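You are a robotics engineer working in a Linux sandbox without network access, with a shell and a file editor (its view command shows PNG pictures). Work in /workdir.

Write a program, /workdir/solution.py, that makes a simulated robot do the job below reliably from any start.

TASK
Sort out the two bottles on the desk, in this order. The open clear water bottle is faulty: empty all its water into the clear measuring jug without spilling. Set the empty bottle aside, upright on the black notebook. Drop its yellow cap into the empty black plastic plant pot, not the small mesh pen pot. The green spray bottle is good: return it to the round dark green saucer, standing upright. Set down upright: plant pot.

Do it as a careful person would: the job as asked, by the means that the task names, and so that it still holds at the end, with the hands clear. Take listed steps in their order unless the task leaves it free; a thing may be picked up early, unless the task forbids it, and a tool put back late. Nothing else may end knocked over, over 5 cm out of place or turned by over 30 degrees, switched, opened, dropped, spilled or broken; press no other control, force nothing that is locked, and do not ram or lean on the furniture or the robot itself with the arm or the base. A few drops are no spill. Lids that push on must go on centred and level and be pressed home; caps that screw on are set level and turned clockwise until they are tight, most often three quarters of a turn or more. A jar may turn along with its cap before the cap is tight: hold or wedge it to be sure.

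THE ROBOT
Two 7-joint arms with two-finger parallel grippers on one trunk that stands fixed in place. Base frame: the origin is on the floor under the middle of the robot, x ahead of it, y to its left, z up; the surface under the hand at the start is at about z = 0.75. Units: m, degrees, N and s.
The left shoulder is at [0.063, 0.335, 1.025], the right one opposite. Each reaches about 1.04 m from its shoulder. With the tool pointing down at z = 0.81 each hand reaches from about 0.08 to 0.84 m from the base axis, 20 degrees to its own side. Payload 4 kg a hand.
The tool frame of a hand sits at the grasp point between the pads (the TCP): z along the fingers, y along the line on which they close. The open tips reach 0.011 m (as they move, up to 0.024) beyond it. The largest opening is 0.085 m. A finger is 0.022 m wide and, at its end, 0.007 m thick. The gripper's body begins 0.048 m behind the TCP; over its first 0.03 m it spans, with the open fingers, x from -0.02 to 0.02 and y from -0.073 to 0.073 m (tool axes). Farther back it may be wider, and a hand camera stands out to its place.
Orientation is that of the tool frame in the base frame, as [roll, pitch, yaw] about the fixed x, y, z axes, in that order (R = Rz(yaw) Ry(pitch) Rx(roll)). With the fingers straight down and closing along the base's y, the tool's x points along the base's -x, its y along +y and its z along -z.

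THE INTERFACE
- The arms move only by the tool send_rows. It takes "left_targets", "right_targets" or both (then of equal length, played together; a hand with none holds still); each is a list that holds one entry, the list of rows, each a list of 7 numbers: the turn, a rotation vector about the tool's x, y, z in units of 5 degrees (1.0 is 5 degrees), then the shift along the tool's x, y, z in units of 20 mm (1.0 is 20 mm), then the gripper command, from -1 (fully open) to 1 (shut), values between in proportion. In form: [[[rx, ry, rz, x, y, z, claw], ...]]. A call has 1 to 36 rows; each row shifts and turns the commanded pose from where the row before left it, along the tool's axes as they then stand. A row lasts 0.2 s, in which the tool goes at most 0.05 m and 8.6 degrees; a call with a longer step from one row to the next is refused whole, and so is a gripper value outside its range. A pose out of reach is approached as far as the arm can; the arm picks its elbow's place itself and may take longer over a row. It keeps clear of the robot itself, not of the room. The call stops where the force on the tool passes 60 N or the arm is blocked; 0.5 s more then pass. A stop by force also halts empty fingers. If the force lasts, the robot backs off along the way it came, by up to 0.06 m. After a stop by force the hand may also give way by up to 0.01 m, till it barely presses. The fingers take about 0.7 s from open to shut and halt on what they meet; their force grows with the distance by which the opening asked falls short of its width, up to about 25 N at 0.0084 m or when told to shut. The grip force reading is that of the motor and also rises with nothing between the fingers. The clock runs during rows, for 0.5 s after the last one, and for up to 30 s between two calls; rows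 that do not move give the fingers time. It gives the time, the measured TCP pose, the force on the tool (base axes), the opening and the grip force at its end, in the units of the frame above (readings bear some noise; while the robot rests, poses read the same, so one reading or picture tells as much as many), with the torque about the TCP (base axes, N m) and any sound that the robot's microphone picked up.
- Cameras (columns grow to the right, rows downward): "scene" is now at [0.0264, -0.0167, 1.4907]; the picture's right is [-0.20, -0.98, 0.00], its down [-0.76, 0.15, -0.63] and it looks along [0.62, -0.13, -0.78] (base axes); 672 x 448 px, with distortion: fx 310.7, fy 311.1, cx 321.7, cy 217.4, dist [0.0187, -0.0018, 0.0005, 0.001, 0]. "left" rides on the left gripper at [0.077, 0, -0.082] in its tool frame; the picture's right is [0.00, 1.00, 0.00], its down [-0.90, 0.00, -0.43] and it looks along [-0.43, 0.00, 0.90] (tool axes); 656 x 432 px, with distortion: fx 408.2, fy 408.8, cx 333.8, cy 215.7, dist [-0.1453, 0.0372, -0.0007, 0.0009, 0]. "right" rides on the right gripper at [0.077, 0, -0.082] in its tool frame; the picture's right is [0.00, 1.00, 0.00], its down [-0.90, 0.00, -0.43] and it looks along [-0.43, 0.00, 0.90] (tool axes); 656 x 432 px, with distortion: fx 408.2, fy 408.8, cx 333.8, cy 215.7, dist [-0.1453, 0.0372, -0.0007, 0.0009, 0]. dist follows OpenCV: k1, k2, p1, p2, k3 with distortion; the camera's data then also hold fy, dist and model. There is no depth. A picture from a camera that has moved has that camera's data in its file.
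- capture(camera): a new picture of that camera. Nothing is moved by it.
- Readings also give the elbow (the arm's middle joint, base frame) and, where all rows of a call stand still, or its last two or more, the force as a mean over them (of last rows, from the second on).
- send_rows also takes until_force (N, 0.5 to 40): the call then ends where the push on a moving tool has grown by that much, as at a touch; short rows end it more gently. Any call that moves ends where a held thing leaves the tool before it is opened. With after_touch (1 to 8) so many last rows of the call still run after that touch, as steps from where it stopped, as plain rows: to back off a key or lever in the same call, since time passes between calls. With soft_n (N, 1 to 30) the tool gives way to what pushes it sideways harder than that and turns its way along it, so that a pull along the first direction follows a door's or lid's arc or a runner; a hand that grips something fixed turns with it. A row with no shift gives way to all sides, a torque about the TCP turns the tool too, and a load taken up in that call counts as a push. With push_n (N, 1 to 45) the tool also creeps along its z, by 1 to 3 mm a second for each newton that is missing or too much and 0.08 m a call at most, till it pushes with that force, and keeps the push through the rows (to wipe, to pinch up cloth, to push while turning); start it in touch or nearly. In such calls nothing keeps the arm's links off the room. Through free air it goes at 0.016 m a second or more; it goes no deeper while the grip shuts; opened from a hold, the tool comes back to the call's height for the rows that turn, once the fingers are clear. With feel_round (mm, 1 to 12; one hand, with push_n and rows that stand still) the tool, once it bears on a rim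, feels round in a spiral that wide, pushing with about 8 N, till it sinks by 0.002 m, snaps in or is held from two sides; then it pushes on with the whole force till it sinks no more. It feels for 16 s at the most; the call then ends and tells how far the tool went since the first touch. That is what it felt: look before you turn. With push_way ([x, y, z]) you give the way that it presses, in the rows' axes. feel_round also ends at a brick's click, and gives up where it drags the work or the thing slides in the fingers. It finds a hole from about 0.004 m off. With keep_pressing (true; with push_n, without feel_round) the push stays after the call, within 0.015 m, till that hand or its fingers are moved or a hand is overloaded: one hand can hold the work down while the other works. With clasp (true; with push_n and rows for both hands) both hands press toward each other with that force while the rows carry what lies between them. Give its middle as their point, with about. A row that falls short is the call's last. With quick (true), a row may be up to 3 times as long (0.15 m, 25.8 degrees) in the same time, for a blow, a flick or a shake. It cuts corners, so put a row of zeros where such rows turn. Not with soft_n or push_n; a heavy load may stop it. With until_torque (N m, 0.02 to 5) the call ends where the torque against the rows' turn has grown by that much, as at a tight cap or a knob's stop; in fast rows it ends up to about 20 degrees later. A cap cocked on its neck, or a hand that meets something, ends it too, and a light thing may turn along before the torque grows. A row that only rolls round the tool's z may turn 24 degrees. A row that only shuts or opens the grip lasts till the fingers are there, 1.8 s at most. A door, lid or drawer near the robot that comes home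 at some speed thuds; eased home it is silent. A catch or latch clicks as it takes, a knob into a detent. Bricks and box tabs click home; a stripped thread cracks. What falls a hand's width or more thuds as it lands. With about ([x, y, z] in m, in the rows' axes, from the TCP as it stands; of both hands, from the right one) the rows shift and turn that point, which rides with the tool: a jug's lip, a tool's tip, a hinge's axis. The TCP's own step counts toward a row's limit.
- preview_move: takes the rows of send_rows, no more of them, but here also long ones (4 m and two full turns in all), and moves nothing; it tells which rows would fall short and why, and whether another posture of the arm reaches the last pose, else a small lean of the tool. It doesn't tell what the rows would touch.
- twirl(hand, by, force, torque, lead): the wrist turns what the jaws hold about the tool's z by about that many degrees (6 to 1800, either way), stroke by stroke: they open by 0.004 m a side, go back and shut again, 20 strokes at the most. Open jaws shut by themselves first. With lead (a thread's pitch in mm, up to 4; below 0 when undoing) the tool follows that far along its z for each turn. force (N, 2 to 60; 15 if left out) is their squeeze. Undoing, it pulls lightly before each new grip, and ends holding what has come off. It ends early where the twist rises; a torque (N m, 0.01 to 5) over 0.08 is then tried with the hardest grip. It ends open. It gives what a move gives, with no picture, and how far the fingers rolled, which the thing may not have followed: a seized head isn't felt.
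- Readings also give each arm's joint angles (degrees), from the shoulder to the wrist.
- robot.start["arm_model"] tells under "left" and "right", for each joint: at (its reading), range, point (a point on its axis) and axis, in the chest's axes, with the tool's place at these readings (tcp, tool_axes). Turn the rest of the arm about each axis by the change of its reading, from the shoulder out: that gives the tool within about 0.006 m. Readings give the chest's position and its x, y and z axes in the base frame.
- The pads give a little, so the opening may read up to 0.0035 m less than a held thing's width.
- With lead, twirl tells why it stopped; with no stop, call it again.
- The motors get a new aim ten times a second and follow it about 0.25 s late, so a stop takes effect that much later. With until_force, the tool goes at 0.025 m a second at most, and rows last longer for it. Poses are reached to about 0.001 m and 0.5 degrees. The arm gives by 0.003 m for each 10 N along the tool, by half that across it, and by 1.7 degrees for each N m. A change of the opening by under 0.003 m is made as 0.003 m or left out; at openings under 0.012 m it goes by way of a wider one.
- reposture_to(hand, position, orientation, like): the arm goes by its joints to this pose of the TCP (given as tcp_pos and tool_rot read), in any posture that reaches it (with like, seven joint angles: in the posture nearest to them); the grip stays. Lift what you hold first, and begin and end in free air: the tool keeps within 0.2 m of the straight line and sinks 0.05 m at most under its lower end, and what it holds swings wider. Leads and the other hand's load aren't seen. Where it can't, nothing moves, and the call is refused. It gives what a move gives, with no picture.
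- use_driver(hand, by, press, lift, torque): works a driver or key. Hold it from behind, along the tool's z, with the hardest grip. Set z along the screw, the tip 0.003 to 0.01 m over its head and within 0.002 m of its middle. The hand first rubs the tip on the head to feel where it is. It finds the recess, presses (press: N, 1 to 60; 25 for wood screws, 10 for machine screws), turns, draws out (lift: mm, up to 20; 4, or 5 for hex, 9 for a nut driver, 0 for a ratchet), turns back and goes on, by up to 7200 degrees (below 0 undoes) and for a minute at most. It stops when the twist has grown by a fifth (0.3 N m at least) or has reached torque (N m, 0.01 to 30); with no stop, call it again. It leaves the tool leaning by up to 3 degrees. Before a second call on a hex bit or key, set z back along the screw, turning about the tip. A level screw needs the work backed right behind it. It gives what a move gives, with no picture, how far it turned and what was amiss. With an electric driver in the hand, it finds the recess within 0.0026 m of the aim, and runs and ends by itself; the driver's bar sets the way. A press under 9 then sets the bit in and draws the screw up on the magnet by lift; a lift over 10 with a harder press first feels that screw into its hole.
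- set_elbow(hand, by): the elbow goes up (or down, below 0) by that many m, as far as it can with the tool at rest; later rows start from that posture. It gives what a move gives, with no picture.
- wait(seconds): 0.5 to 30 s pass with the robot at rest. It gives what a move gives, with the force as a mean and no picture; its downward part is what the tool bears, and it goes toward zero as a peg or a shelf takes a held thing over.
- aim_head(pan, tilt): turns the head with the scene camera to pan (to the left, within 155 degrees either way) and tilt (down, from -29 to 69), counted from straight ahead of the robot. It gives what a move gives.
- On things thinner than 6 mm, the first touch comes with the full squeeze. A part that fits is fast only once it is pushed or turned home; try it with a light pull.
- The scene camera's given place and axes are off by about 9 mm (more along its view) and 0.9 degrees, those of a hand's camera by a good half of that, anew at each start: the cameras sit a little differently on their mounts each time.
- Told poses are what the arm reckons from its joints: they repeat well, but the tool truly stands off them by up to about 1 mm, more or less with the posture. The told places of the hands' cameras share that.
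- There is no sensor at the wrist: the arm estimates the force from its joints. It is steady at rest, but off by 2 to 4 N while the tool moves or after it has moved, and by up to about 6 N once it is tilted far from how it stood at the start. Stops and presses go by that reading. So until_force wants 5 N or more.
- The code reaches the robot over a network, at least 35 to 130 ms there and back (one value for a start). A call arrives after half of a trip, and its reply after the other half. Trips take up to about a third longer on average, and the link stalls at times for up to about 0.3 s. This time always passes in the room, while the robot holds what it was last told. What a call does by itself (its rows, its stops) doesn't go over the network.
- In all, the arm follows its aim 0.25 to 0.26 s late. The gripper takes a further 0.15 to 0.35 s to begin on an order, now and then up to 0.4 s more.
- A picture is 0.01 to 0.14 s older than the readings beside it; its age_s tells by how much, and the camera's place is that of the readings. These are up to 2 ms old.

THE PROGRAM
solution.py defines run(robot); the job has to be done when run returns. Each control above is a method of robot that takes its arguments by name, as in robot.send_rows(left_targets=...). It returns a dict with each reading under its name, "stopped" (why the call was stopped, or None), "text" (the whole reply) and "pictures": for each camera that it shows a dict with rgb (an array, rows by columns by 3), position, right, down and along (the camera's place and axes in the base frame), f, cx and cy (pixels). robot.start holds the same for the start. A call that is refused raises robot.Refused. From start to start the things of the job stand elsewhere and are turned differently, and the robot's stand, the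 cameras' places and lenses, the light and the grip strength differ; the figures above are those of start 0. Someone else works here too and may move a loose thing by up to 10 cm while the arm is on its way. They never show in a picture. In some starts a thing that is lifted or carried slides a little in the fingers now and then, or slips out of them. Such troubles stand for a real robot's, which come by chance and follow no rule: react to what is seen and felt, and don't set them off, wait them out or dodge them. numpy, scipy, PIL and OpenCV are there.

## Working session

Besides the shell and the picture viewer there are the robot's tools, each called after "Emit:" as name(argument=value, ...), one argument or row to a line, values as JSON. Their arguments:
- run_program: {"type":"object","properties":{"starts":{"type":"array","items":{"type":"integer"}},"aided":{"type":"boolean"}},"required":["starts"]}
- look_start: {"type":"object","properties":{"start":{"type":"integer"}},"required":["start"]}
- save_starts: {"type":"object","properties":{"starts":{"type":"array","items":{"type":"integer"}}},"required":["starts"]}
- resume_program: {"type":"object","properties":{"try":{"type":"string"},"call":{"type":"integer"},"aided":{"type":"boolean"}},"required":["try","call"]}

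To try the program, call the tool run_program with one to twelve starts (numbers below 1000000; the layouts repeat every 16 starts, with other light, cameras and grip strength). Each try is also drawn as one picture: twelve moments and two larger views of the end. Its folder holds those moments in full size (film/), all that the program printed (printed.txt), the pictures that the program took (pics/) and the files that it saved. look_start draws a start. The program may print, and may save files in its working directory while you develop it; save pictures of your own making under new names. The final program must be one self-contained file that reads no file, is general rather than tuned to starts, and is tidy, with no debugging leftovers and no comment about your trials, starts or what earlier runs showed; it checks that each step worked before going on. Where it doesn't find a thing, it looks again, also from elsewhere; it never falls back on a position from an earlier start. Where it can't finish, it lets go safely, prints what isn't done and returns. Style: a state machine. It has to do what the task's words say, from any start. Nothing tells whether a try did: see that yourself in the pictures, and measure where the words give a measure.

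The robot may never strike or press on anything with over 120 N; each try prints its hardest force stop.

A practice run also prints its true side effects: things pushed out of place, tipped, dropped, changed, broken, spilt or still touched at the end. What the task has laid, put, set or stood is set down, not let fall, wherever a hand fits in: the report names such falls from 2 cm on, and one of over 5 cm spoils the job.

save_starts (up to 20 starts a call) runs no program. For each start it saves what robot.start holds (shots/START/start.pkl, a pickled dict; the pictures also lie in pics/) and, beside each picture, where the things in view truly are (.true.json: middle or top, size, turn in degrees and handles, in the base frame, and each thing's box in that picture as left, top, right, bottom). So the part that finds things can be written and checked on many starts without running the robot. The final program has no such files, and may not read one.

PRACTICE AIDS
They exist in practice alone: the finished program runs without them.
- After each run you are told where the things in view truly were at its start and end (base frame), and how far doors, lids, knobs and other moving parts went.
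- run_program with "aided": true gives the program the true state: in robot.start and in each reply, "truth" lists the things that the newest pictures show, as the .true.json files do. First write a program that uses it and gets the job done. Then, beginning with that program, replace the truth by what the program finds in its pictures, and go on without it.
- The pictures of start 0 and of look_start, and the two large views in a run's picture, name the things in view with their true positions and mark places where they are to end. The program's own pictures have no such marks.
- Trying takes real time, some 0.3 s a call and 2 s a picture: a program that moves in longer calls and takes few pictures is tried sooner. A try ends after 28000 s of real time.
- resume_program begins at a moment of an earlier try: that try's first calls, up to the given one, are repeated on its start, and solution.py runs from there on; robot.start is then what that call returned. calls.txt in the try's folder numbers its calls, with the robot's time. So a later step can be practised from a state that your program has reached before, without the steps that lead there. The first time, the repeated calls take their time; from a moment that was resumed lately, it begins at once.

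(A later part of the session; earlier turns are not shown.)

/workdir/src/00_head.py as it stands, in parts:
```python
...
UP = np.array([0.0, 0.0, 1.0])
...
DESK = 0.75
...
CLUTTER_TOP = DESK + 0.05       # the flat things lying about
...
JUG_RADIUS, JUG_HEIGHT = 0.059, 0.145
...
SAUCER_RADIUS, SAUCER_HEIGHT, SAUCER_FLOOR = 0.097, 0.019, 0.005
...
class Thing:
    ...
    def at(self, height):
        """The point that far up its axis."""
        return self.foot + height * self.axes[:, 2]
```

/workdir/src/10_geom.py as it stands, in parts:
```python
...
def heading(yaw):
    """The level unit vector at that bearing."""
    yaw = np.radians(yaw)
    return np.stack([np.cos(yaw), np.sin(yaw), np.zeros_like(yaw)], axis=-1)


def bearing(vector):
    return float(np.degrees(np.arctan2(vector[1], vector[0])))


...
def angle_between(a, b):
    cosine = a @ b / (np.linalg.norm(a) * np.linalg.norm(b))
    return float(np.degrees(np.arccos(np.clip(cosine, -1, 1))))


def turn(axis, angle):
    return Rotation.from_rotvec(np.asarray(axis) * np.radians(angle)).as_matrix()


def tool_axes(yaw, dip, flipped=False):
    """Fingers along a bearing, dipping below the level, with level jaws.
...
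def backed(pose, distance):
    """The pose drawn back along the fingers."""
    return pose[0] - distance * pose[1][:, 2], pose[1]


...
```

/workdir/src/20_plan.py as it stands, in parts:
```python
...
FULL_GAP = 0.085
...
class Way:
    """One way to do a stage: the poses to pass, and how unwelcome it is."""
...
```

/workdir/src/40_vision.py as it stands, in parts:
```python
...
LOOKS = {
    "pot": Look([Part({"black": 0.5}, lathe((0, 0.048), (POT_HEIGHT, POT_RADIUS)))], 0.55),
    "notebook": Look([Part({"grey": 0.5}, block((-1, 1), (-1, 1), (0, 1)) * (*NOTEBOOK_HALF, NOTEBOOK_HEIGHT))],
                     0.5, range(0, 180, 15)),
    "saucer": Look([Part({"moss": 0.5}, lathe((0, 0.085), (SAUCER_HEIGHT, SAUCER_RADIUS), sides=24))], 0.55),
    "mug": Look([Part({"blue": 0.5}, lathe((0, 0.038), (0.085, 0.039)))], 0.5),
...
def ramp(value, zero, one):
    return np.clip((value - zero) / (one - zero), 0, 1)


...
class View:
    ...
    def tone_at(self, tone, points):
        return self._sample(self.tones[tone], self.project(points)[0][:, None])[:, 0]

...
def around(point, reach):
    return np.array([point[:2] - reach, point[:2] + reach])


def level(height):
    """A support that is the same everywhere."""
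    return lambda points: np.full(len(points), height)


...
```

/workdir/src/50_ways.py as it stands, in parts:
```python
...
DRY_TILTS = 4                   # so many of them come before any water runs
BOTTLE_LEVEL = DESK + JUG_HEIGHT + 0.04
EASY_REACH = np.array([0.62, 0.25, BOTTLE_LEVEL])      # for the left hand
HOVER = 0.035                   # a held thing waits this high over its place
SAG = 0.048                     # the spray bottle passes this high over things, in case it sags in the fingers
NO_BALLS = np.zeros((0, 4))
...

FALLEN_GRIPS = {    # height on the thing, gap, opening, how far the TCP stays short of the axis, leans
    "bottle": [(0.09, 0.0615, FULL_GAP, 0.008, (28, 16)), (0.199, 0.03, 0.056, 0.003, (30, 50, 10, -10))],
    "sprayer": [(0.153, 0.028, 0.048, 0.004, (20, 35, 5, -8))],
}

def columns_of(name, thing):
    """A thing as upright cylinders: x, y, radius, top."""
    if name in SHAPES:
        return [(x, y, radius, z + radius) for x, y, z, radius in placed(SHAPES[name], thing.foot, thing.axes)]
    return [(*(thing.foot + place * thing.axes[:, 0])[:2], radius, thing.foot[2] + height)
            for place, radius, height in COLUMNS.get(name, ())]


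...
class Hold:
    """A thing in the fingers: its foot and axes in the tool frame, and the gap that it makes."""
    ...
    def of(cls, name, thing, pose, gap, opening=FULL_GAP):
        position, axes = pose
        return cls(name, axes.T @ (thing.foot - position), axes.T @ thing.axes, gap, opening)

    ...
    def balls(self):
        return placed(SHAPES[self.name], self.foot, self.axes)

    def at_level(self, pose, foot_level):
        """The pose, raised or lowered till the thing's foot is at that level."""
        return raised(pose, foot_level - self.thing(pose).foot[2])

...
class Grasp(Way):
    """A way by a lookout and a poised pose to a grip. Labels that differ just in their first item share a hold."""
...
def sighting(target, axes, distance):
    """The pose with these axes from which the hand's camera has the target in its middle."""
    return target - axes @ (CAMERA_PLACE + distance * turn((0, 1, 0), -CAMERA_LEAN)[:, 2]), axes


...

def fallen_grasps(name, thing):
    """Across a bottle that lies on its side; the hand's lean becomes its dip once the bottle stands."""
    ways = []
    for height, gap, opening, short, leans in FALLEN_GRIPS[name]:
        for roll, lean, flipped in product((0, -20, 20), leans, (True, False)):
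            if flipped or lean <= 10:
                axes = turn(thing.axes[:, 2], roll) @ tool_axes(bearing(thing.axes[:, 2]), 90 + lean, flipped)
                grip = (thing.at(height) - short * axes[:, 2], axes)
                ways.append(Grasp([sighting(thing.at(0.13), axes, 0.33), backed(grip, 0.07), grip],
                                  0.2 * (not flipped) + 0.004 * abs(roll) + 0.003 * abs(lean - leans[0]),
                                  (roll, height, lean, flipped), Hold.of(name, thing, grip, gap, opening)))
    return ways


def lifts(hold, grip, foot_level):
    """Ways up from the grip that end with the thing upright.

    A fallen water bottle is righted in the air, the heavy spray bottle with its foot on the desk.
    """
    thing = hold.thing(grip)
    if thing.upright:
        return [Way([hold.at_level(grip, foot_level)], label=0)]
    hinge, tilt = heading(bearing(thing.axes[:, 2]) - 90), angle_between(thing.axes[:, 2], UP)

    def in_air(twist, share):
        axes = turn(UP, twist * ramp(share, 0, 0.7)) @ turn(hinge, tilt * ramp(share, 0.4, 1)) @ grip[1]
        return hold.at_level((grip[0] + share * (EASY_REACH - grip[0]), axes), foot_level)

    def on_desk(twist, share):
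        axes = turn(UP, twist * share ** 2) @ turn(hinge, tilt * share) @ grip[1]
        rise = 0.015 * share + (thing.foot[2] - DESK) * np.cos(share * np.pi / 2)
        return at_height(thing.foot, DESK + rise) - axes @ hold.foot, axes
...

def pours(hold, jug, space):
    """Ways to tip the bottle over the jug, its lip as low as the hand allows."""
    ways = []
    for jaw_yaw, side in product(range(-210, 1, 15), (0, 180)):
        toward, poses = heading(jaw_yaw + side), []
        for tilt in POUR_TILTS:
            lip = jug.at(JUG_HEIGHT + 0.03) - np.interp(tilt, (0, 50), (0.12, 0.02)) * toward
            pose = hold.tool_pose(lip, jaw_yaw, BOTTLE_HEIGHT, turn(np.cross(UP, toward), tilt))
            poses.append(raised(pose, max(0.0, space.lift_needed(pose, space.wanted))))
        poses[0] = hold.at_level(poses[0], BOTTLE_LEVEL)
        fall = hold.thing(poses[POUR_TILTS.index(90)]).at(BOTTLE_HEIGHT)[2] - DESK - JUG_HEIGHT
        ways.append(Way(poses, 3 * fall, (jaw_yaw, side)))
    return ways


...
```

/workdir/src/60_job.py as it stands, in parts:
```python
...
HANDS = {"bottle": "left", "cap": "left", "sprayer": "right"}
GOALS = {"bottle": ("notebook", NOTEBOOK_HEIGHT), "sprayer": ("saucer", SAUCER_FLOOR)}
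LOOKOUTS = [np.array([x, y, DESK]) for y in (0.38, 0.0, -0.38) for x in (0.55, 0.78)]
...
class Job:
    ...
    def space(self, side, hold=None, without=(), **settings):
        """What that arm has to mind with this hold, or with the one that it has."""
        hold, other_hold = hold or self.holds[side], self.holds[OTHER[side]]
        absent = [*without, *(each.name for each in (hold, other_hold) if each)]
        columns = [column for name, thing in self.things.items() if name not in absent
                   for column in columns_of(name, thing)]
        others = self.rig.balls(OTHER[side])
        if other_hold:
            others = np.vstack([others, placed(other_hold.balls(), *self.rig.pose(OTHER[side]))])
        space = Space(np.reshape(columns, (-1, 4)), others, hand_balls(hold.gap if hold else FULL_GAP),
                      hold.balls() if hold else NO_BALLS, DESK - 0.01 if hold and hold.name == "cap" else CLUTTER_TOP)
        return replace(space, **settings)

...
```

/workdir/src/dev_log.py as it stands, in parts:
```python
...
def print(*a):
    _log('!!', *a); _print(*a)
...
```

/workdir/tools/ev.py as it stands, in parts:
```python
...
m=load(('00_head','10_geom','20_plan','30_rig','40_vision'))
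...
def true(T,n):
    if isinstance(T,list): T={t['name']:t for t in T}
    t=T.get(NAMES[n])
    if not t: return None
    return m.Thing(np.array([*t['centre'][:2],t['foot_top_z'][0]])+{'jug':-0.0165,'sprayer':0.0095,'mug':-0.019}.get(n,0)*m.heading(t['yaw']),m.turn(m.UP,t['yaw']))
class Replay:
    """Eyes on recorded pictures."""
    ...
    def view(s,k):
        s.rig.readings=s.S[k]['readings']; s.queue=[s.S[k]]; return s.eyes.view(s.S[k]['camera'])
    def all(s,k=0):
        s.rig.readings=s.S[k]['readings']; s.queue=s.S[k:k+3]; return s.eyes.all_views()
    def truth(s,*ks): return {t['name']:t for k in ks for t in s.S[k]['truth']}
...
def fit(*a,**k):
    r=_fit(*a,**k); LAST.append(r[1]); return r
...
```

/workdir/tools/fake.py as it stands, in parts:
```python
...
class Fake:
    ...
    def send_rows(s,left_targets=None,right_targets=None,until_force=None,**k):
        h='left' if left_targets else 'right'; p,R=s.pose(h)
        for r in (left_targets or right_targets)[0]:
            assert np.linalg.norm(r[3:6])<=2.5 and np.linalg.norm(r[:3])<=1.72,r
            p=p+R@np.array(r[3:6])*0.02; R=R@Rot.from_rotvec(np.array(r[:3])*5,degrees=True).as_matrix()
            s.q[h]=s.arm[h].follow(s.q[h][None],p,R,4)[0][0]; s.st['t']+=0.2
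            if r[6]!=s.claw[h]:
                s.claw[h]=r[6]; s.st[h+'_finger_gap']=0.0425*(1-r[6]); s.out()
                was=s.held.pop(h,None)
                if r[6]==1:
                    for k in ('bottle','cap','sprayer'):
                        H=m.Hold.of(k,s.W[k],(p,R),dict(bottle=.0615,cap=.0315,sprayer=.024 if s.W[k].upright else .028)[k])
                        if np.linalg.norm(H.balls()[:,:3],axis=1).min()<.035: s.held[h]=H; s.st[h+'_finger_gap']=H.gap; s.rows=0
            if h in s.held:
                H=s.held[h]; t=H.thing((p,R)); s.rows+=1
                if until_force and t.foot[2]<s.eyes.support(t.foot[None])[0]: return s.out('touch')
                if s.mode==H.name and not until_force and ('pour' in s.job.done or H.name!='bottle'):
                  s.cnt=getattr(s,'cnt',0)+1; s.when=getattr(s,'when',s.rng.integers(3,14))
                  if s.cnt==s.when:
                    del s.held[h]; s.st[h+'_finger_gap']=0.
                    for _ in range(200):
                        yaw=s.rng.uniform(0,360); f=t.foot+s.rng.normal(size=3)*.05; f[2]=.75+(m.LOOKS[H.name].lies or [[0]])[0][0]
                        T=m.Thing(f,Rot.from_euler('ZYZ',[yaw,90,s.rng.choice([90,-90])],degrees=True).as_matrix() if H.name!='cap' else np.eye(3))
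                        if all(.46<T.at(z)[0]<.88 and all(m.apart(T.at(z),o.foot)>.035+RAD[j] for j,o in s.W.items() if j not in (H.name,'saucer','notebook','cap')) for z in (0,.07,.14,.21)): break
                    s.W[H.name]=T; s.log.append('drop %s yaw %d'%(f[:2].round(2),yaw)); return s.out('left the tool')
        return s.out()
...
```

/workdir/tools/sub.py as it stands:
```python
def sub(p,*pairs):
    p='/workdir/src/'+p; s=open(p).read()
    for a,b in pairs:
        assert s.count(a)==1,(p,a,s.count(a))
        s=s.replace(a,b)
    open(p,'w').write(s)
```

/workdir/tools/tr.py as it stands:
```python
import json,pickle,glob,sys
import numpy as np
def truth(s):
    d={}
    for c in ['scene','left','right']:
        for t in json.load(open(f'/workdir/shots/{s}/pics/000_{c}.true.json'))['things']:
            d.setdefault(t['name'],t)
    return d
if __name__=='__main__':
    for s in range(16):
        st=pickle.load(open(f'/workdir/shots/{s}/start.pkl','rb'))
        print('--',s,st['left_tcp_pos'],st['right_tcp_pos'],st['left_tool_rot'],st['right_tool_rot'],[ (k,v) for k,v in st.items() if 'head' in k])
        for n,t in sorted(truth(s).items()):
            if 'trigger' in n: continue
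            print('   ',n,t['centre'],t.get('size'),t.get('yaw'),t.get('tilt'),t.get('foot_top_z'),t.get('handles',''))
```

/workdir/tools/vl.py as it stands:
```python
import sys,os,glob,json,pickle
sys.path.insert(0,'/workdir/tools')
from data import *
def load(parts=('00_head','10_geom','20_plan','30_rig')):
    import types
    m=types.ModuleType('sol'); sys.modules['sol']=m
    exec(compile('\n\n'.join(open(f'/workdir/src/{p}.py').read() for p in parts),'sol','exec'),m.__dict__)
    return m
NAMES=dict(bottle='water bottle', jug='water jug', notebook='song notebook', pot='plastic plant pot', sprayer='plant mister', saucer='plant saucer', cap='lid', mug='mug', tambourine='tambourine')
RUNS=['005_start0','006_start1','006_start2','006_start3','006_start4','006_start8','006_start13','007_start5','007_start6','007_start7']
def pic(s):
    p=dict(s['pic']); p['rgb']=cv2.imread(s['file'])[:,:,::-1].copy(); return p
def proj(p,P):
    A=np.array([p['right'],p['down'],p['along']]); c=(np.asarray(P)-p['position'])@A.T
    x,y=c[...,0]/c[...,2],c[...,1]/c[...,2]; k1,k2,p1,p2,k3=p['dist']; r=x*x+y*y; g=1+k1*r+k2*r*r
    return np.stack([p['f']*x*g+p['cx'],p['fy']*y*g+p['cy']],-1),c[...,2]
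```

View /workdir/view/b.jpg

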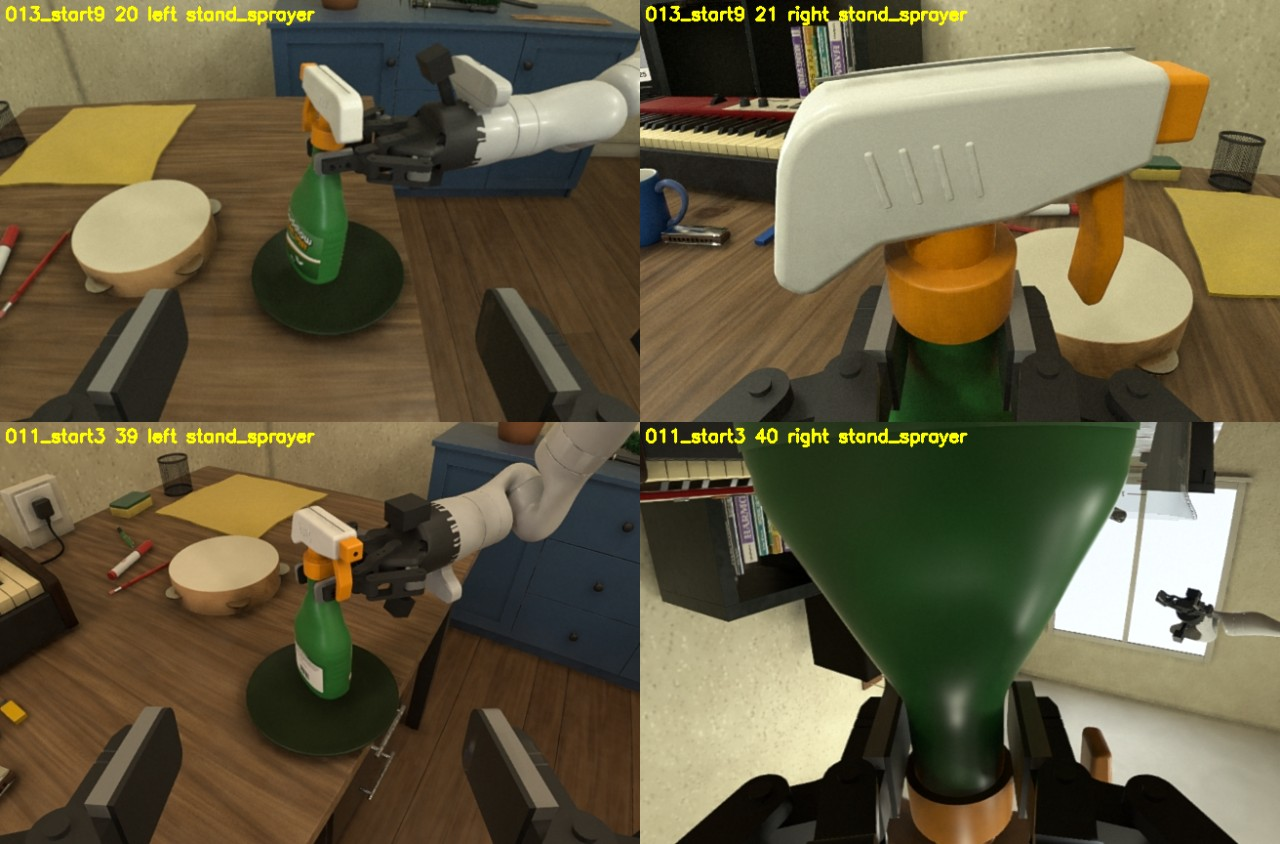

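```bash
cd /workdir; cat > /tmp/t3.py <<'EOF'
import sys; sys.path.insert(0,'/workdir/tools')
from ev import *
P=Replay('012_start9'); V=P.all()
ims=[]
for k in (44,45):
    v=P.view(k); t=P.truth(k)['plant mister']; L=m.LOOKS['sprayer']
    f,s=m.fit(L,[v,P.view(44),P.view(43)],m.around(np.array(t['centre']),.15),m.level(.75),L.lies[0])
    f.foot+=np.array(t['centre'])-(f.at(.1125)-.0095*f.axes[:,0])
    row=[]
    for z in np.arange(0.005,0.165,0.01):
        xs=np.linspace(-.06,.06,481); g=v.tone_at('green',f.at(z)+xs[:,None]*f.axes[:,0]); on=xs[g>.4]
        row.append('%.0f:%.1f'%(z*1000,(on.max()-on.min())*1000 if len(on) else 0))
    print(k,s,*row)
EOF
python3 /tmp/t3.py; python3 -c "
import json
for t in json.load(open('/workdir/shots/0/pics/000_scene.true.json')) if isinstance(json.load(open('/workdir/shots/0/pics/000_scene.true.json')),list) else json.load(open('/workdir/shots/0/pics/000_scene.true.json'))['things']:
    if 'mister' in t['name']: print(t)"
```

```text
44 0.7575997123583363 5:14.0 15:14.8 25:14.8 35:14.8 45:73.8 55:81.8 65:82.0 75:81.5 85:78.0 95:69.5 105:59.8 115:49.8 125:40.0 135:30.5 145:28.0 155:11.0
45 0.7429289573057466 5:0.0 15:0.0 25:11.5 35:86.0 45:86.3 55:85.8 65:96.8 75:95.0 85:92.0 95:81.2 105:78.2 115:67.5 125:42.5 135:32.5 145:28.5 155:27.8
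{'name': 'plant mister', 'centre': [0.643, -0.216, 0.862], 'size': [0.099, 0.052, 0.225], 'yaw': 16.0, 'tilt': 0, 'foot_top_z': [0.75, 0.975], 'box': [330, 180, 353, 217]}
{'name': 'plant mister trigger', 'centre': [0.613, -0.225, 0.93], 'handles': [[0.607, -0.226, 0.925]], 'moves': 'turns', 'axis': [0.27, -0.96, 0.0], 'pivot': [0.617, -0.223, 0.953], 'now': -0.0, 'shut_open': [0.0, 20.0]}
```

```bash
cd /workdir; python3 - <<'EOF'
import sys,re; sys.path.insert(0,'tools')
from sub import sub
s=open('src/50_ways.py').read()
a=s.index('def fallen_grasps'); b=s.index('def pours')
s=s[:a]+'''def fallen_grasps(name, thing):
    """Across a bottle that lies on its side; the hand's lean becomes its dip once the bottle stands."""
    ways = []
    for height, half_widths, opening, rolls, leans in FALLEN_GRIPS[name]:
        for roll, lean, flipped in product(rolls, leans, (True, False)):
            if flipped or lean <= 10:
                axes = turn(thing.axes[:, 2], roll) @ tool_axes(bearing(thing.axes[:, 2]), 90 + lean, flipped)
                _, across, deep = np.linalg.norm(axes.T @ thing.axes[:, :2] * half_widths, axis=1)
                grip = (thing.at(height) - max(0.002, deep - 0.028 + 0.00025 * lean) * axes[:, 2], axes)
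                ways.append(Grasp([sighting(thing.at(0.12), axes, 0.33), backed(grip, 0.08), grip],
                                  0.2 * (not flipped) + 0.006 * abs(roll) + 0.003 * abs(lean - leans[0]),
                                  (roll, height, lean, flipped), Hold.of(name, thing, grip, 2 * across, opening)))
    return ways


def lifts(hold, grip, foot_level):
    """Ways up from the grip; a fallen bottle is righted in the air, where the hand has room to turn."""
    thing = hold.thing(grip)
    if thing.upright:
        return [Way([hold.at_level(grip, foot_level)], label=0)]
    hinge, tilt = heading(bearing(thing.axes[:, 2]) - 90), angle_between(thing.axes[:, 2], UP)

    def pose(twist, share):
        axes = turn(UP, twist * ramp(share, 0, 0.7)) @ turn(hinge, tilt * ramp(share, 0.4, 1)) @ grip[1]
        return hold.at_level((grip[0] + share * (EASY_REACH[hold.name] - grip[0]), axes), HIGH_LEVEL)

    return [Way([pose(twist, share) for share in np.linspace(0, 1, 7)], 0.001 * abs(twist), twist)
            for twist in range(-210, 211, 30)]


'''+s[b:]
a=s.index('FALLEN_GRIPS = {'); b=s.index('def columns_of')
s=s[:a]+'''FALLEN_GRIPS = {    # height on the thing, its half widths there, the fingers' opening, the hand's rolls and leans
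    "bottle": [(0.09, (0.031, 0.031), FULL_GAP, (0, -20, 20), (28, 16)),
               (0.199, (0.015, 0.015), 0.056, (0, -20, 20), (30, 50, 10, -10))],
    "sprayer": [(0.062, (0.04, 0.025), FULL_GAP, (0, -12, 12), (24, 14))],
}


'''+s[b:]
s=s.replace('''EASY_REACH = np.array([0.62, 0.25, BOTTLE_LEVEL])      # for the left hand
''','''EASY_REACH = {"bottle": np.array([0.62, 0.25, HIGH_LEVEL]), "sprayer": np.array([0.62, -0.3, HIGH_LEVEL])}
''').replace('BOTTLE_LEVEL = DESK + JUG_HEIGHT + 0.04\n','HIGH_LEVEL = DESK + JUG_HEIGHT + 0.04      # a thing carried at this level passes over the jug\n').replace('BOTTLE_LEVEL','HIGH_LEVEL')
open('src/50_ways.py','w').write(s)
s=open('src/60_job.py').read().replace('BOTTLE_LEVEL','HIGH_LEVEL'); open('src/60_job.py','w').write(s)
EOF
sed -i "s/dict(bottle=.0615,cap=.0315,sprayer=.024 if s.W\[k\].upright else .028)/dict(bottle=.0615,cap=.0315,sprayer=.024 if s.W[k].upright else .079)/" tools/fake.py
export OMP_NUM_THREADS=1; (python3 tools/fallen.py bottle 0 32 > /tmp/a.txt 2>&1 &) ; python3 tools/fallen.py sprayer 0 32 | cut -c1-200; sleep 100; tail -8 /tmp/a.txt | cut -c1-200; sed -n '/TEST SHIFT sprayer/,/TEST DROP/p' runs/012_start11/log.txt | grep "sprayer\|right shot" | cut -c1-150
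```

```text
0 [ 0.58 -0.37  0.78] 229 0.35 [(0, 0.062, 24, True), 150] near s3:j5437,j6249,floor180
1 [ 0.75 -0.42  0.78] 298 0.00 stage 0 near
2 [ 0.63 -0.52  0.78] 94 0.35 [(0, 0.062, 24, True), -45] near s3:j5418,floor282,j3212
3 [ 0.54 -0.43  0.78] 186 0.35 [(0, 0.062, 24, True), -15] near s3:j5481,floor223,j3165
4 [ 0.65 -0.35  0.78] 289 0.00 stage 3 near s3:j5407,j6173,floor138
5 [ 0.55 -0.59  0.78] 290 0.00 stage 3 near s3:j5433,floor245,j6240
6 [ 0.72 -0.37  0.78] 245 0.35 [(0, 0.062, 24, True), -165] near s3:floor380,j5306,j3195
7 [ 0.61 -0.4   0.78] 2 0.00 stage 0 near
8 [ 0.7  -0.31  0.78] 158 0.35 [(0, 0.062, 24, True), -45] near s3:j5426,floor311,j3138
9 [ 0.74 -0.42  0.78] 313 0.00 stage 0 near
10 [ 0.51 -0.5   0.78] 248 0.35 [(0, 0.062, 24, True), 165] near s3:j5438,j6169,floor163
11 [ 0.57 -0.41  0.78] 184 0.35 [(0, 0.062, 24, True), -180] near s3:j5429,floor348,j3144
12 [ 0.6  -0.42  0.78] 90 0.35 [(0, 0.062, 24, True), -30] near s3:j5524,floor243,j6167
13 [ 0.68 -0.32  0.78] 311 0.00 stage 0 near
14 [ 0.64 -0.67  0.78] 299 0.00 stage 0 near
15 [ 0.5  -0.46  0.78] 249 0.35 [(0, 0.062, 24, True), -165] near s3:j5437,j6219,floor138
16 [ 0.55 -0.34  0.78] 204 0.35 [(0, 0.062, 24, True), -30] near s3:j5469,j3286,floor161
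17 [ 0.78 -0.43  0.78] 304 0.00 stage 0 near
18 [ 0.54 -0.55  0.78] 144 0.35 [(0, 0.062, 24, True), -45] near s3:j5436,floor287,j3168
19 [ 0.71 -0.44  0.78] 281 0.00 stage 3 near s3:j5343,floor165,j3140
20 [ 0.71 -0.17  0.78] 101 0.00 stage 3 near s3:j5408,j6155,floor148
21 [ 0.48 -0.48  0.78] 281 0.35 [(0, 0.062, 24, True), 150] near s3:j5419,j6266,j3212
22 [ 0.59 -0.29  0.78] 132 0.35 [(0, 0.062, 24, True), -15] near s3:j5442,floor282,j6177
23 [ 0.56 -0.59  0.78] 250 0.35 [(0, 0.062, 24, True), 165] near s3:j5444,j6183,j3167
24 [ 0.6  -0.37  0.78] 119 0.35 [(0, 0.062, 24, True), -45] near s3:j5495,floor249,j3145
25 [ 0.87 -0.38  0.78] 58 0.00 stage 0 near
26 [ 0.67 -0.31  0.78] 177 0.32 [(0, 0.062, 24, True), -15] near s3:j5518,floor239,j3140
27 [ 0.81 -0.52  0.78] 251 0.00 stage 3 near s3:j5129,floor114,j384
28 [ 0.62 -0.67  0.78] 307 0.00 stage 0 near
29 [ 0.71 -0.27  0.78] 18 0.00 stage 0 near
30 [ 0.62 -0.34  0.78] 85 0.32 [(0, 0.062, 24, True), -45] near s3:j5470,floor196,j6141
31 [ 0.78 -0.31  0.78] 354 0.00 stage 0 near
ok 0.53125 easy 0.0 cpu 3.4672407060861588
10 [0.71 0.1  0.78] 248 0.00 stage 1 near mug 0.09 s1:hand16 s1:hand11 s1:hand8 s1:hand13,j01 s1:hand8
11 [0.65 0.2  0.78] 184 0.18 [(0, 0.199, 30, True), -120] near jug 0.12 pot 0.15 s1:hand25,j61 s1:hand35,j61 s1:hand20 s1:hand47 s1:hand3,j61,j41
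14 [ 0.55 -0.21  0.78] 299 0.00 stage 1 near s1:j316,hand6,j61
18 [0.65 0.18 0.78] 144 0.21 [(0, 0.09, 16, True), -90] near jug 0.15 s1:hand37,j61 s1:hand50 s1:hand16 s1:hand11,j43 s1:hand11
25 [0.69 0.06 0.78] 243 0.00 stage 1 near jug 0.12 s1:hand11,j01 s1:hand14 s1:hand11 s1:hand15,j01 s1:hand8
26 [0.53 0.28 0.78] 177 0.16 [(-20, 0.199, 10, True), -165] near jug 0.12 pot 0.14 s1:hand30 s1:hand19,j63,j41 s1:hand45 s1:hand42 s1:hand2,astray2,j61
28 [0.76 0.18 0.78] 295 0.27 [(20, 0.199, -10, True), -135] near s1:j37,hand7
ok 0.84375 easy 0.65625 cpu 2.547090567648411
```

```bash
cd /workdir; python3 - <<'EOF'
import sys,re; sys.path.insert(0,'tools')
from sub import sub
sub('50_ways.py',
('''                axes = turn(thing.axes[:, 2], roll) @ tool_axes(bearing(thing.axes[:, 2]), 90 + lean, flipped)
''','''                axes, looking = (turn(thing.axes[:, 2], roll) @ tool_axes(bearing(thing.axes[:, 2]), 90 + each, flipped)
                                 for each in (lean, -12 if flipped else 12))
'''),
('sighting(thing.at(0.12), axes, 0.33), backed(grip, 0.08)','sighting(thing.at(0.11), looking, 0.34), backed(grip, 0.08)'),
('(24, 14))','(28, 18, 9))'))
sub('60_job.py',
('''                      hold.balls() if hold else NO_BALLS, DESK - 0.01 if hold and hold.name == "cap" else CLUTTER_TOP)
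''','''                      hold.balls() if hold else NO_BALLS, FLOORS[hold.name] if hold else CLUTTER_TOP)
'''),
('''GOALS = {"bottle"''','''FLOORS = {"bottle": CLUTTER_TOP, "cap": DESK - 0.01, "sprayer": DESK + SAUCER_HEIGHT}     # for the hand that holds it
GOALS = {"bottle"'''))
EOF
export OMP_NUM_THREADS=1; (python3 tools/fallen.py bottle 0 32 > /tmp/a.txt 2>&1 &) ; python3 tools/fallen.py sprayer 0 32 | cut -c1-200; sleep 10; tail -8 /tmp/a.txt | cut -c1-200; grep -n "no longer seen" -B7 runs/012_start11/log.txt | grep "find\|shot\|plan \[\|!!" | cut -c1-150; grep "SHIFT" runs/012_start11/log.txt
```

```text
17 [ 0.78 -0.43  0.78] 304 0.18 [(12, 0.062, 9, True), -180] near s1:j313,j01 s1:j318
25 [ 0.87 -0.38  0.78] 58 0.00 stage 0 near
29 [ 0.71 -0.27  0.78] 18 0.18 [(0, 0.062, 9, True), 0] near s1:j338,j06,j61
31 [ 0.78 -0.31  0.78] 354 0.00 stage 0 near
ok 0.9375 easy 0.875 cpu 2.4938041046261787
10 [0.71 0.1  0.78] 248 0.00 stage 1 near mug 0.09 s1:hand7,j05 s1:hand13,j01 s1:hand12,j02 s1:hand11,j03,j51 s1:hand14,j03 s1:hand12
11 [0.65 0.2  0.78] 184 0.28 [(0, 0.199, 30, True), -135] near jug 0.12 pot 0.15 s1:hand19,j61 s1:hand16,j61 s1:hand22 s2:trunk6,j45,j52 s1:hand15,j61 s1:hand46,j51
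14 [ 0.55 -0.21  0.78] 299 0.00 stage 1 near s1:j37,hand6 s1:j34,hand2 s1:j39 s1:j34,hand3 s1:j37,hand1 s1:j36
18 [0.65 0.18 0.78] 144 0.35 [(0, 0.09, 16, True), -135] near jug 0.15 s1:hand49 s1:hand20,j41,j61 s1:hand15,j63,j41 s1:hand19,j41,j61 s1:hand6,astray4,jump4 s1:hand14
25 [0.69 0.06 0.78] 243 0.00 stage 1 near jug 0.12 s1:j09,hand8,j51 s1:hand11,j03 s1:hand11,j03 s1:hand13,j04 s1:hand8,j07 s1:hand10,j02
26 [0.53 0.28 0.78] 177 0.16 [(-20, 0.199, 30, True), -150] near jug 0.12 pot 0.14 s1:hand36 s1:hand31 s1:hand32 s1:hand11,j36,jump3 s1:hand28 s1:hand43
28 [0.76 0.18 0.78] 295 0.27 [(20, 0.199, -10, True), -135] near s1:hand7,j35,j04 s1:hand7,j35,j05 s1:hand10,j03 s1:hand9,j34 s1:hand8,j35,j03 s1:hand8,j35
ok 0.84375 easy 0.65625 cpu 2.09327132999897
190-# 96 capture right shot 33
191-  find sprayer 1 0.78 [ 0.877 -0.339  0.75 ] yaw 133 err [-0. -1.  1.] dyaw 0
193-# 98 capture right shot 34
194-  find sprayer 1 0.37/0.29/0.28/0.35 NONE
195:!! take_sprayer: the sprayer is no longer seen
220-# 110 capture right shot 38
221-  find sprayer 1 0.78 [ 0.877 -0.34   0.75 ] yaw 134 err [-0. -1.  1.] dyaw 0
223-# 112 capture right shot 39
224-  find sprayer 1 0.36/0.28/0.28/0.34 NONE
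225:!! take_sprayer: the sprayer is no longer seen
250-# 124 capture right shot 43
251-  find sprayer 1 0.77 [ 0.877 -0.339  0.75 ] yaw 135 err [-1. -0.  1.] dyaw 1
253-# 126 capture right shot 44
254-  find sprayer 1 0.36/0.28/0.28/0.35 NONE
255:!! take_sprayer: the sprayer is no longer seen
!! TEST SHIFT jug [-0.064  0.013  0.   ]
!! TEST SHIFT pot [0.003 0.062 0.   ]
!! TEST SHIFT saucer [-0.016 -0.087  0.   ]
```

```bash
cd /workdir && ls && wc -l src/*.py && cat tools/build.sh && cat src/00_head.py src/10_geom.py
```

```text
old
pics
runs
shots
solution.py
src
start0
tools
view
   54 src/00_head.py
   67 src/10_geom.py
  220 src/20_plan.py
  104 src/30_rig.py
  433 src/40_vision.py
  206 src/50_ways.py
  417 src/60_job.py
   80 src/dev_log.py
   44 src/dev_trouble.py
 1625 total
#!/bin/bash
# build.sh [dev [drop|shift]]
cd /workdir
python3 - "$1" "$2" <<'PY'
import sys,glob
parts=[open(f).read().strip('\n') for f in sorted(glob.glob('src/[0-9]*.py'))]
if sys.argv[1]=='dev': parts.append(open('src/dev_log.py').read())
if sys.argv[2]: parts.append('_MODE = %r\n'%sys.argv[2]+open('src/dev_trouble.py').read())
open('solution.py','w').write('\n\n\n'.join(parts)+'\n')
PY
"""Sorts out the two bottles on the desk.

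The left hand empties the water bottle into the jug, stands it on the notebook
and drops its cap into the plant pot; the right hand stands the spray bottle on
the saucer. Things are found by fitting their shapes to the pictures, and every
move is tried on a model of the arm first. Job is the state machine on top.

Lengths are in metres and angles in degrees; joint vectors are in radians.
A pose is a pair of a position and a matrix whose columns are the axes.
"""
from collections import Counter
from contextlib import suppress
from copy import copy
from dataclasses import dataclass, field, replace
from itertools import product

import cv2
import numpy as np
from scipy.optimize import least_squares
from scipy.spatial.transform import Rotation

UP = np.array([0.0, 0.0, 1.0])
OTHER = {"left": "right", "right": "left"}

DESK = 0.75
DESK_AREA = np.array([[0.38, -0.74], [0.98, 0.66]])
CLUTTER_TOP = DESK + 0.05       # the flat things lying about
PIANO_TOP = DESK + 0.115

BOTTLE_RADIUS, BOTTLE_HEIGHT = 0.032, 0.213
JUG_RADIUS, JUG_HEIGHT = 0.059, 0.145
POT_RADIUS, POT_HEIGHT, POT_FLOOR = 0.065, 0.12, 0.003
CAP_RADIUS, CAP_HEIGHT = 0.016, 0.013
NOTEBOOK_HALF, NOTEBOOK_HEIGHT = np.array([0.076, 0.105]), 0.013
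SAUCER_RADIUS, SAUCER_HEIGHT, SAUCER_FLOOR = 0.097, 0.019, 0.005


class Setback(Exception):
    """A step did not work out; the state machine decides what follows."""


@dataclass
class Thing:
    """Where a thing is: the foot of its upright axis, and its own axes."""
    foot: np.ndarray
    axes: np.ndarray = field(default_factory=lambda: np.eye(3))

    @property
    def upright(self):
        return self.axes[2, 2] > 0.9

    def at(self, height):
        """The point that far up its axis."""
        return self.foot + height * self.axes[:, 2]
# ---------------------------------------------------------------- geometry

def heading(yaw):
    """The level unit vector at that bearing."""
    yaw = np.radians(yaw)
    return np.stack([np.cos(yaw), np.sin(yaw), np.zeros_like(yaw)], axis=-1)


def bearing(vector):
    return float(np.degrees(np.arctan2(vector[1], vector[0])))


def apart(a, b):
    """The level distance between two points."""
    return float(np.hypot(a[0] - b[0], a[1] - b[1]))


def at_height(point, height):
    return np.array([point[0], point[1], height])


def angle_between(a, b):
    cosine = a @ b / (np.linalg.norm(a) * np.linalg.norm(b))
    return float(np.degrees(np.arccos(np.clip(cosine, -1, 1))))


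def turn(axis, angle):
    return Rotation.from_rotvec(np.asarray(axis) * np.radians(angle)).as_matrix()


def tool_axes(yaw, dip, flipped=False):
    """Fingers along a bearing, dipping below the level, with level jaws.

    The hand's camera is underneath, or on top if flipped.
    """
    z = np.cos(np.radians(dip)) * heading(yaw) - np.sin(np.radians(dip)) * UP
    y = heading(yaw + (-90 if flipped else 90))
    return np.column_stack([np.cross(y, z), y, z])


def between(start, end, step, turn_step):
    """Evenly spaced poses after start up to end; both may be stacks of poses."""
    (p0, r0), (p1, r1) = start, end
    twist = Rotation.from_matrix(np.swapaxes(r0, -1, -2) @ r1).as_rotvec()
    count = max(np.linalg.norm(p1 - p0, axis=-1).max() / step,
                np.degrees(np.linalg.norm(twist, axis=-1).max()) / turn_step)
    count = max(1, int(np.ceil(count)))
    return [(p0 + (p1 - p0) * share, r0 @ Rotation.from_rotvec(twist * share).as_matrix())
            for share in np.arange(1, count + 1) / count]


def raised(pose, height):
    return pose[0] + height * UP, pose[1]


def backed(pose, distance):
    """The pose drawn back along the fingers."""
    return pose[0] - distance * pose[1][:, 2], pose[1]


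def placed(balls, position, axes):
    """Balls (x, y, z, radius) of a frame, in the base frame; takes stacks of poses."""
    centres = position[..., None, :] + balls[:, :3] @ np.swapaxes(axes, -1, -2)
    radii = np.broadcast_to(balls[:, 3:], centres.shape[:-1] + (1,))
    return np.concatenate([centres, radii], axis=-1)
```

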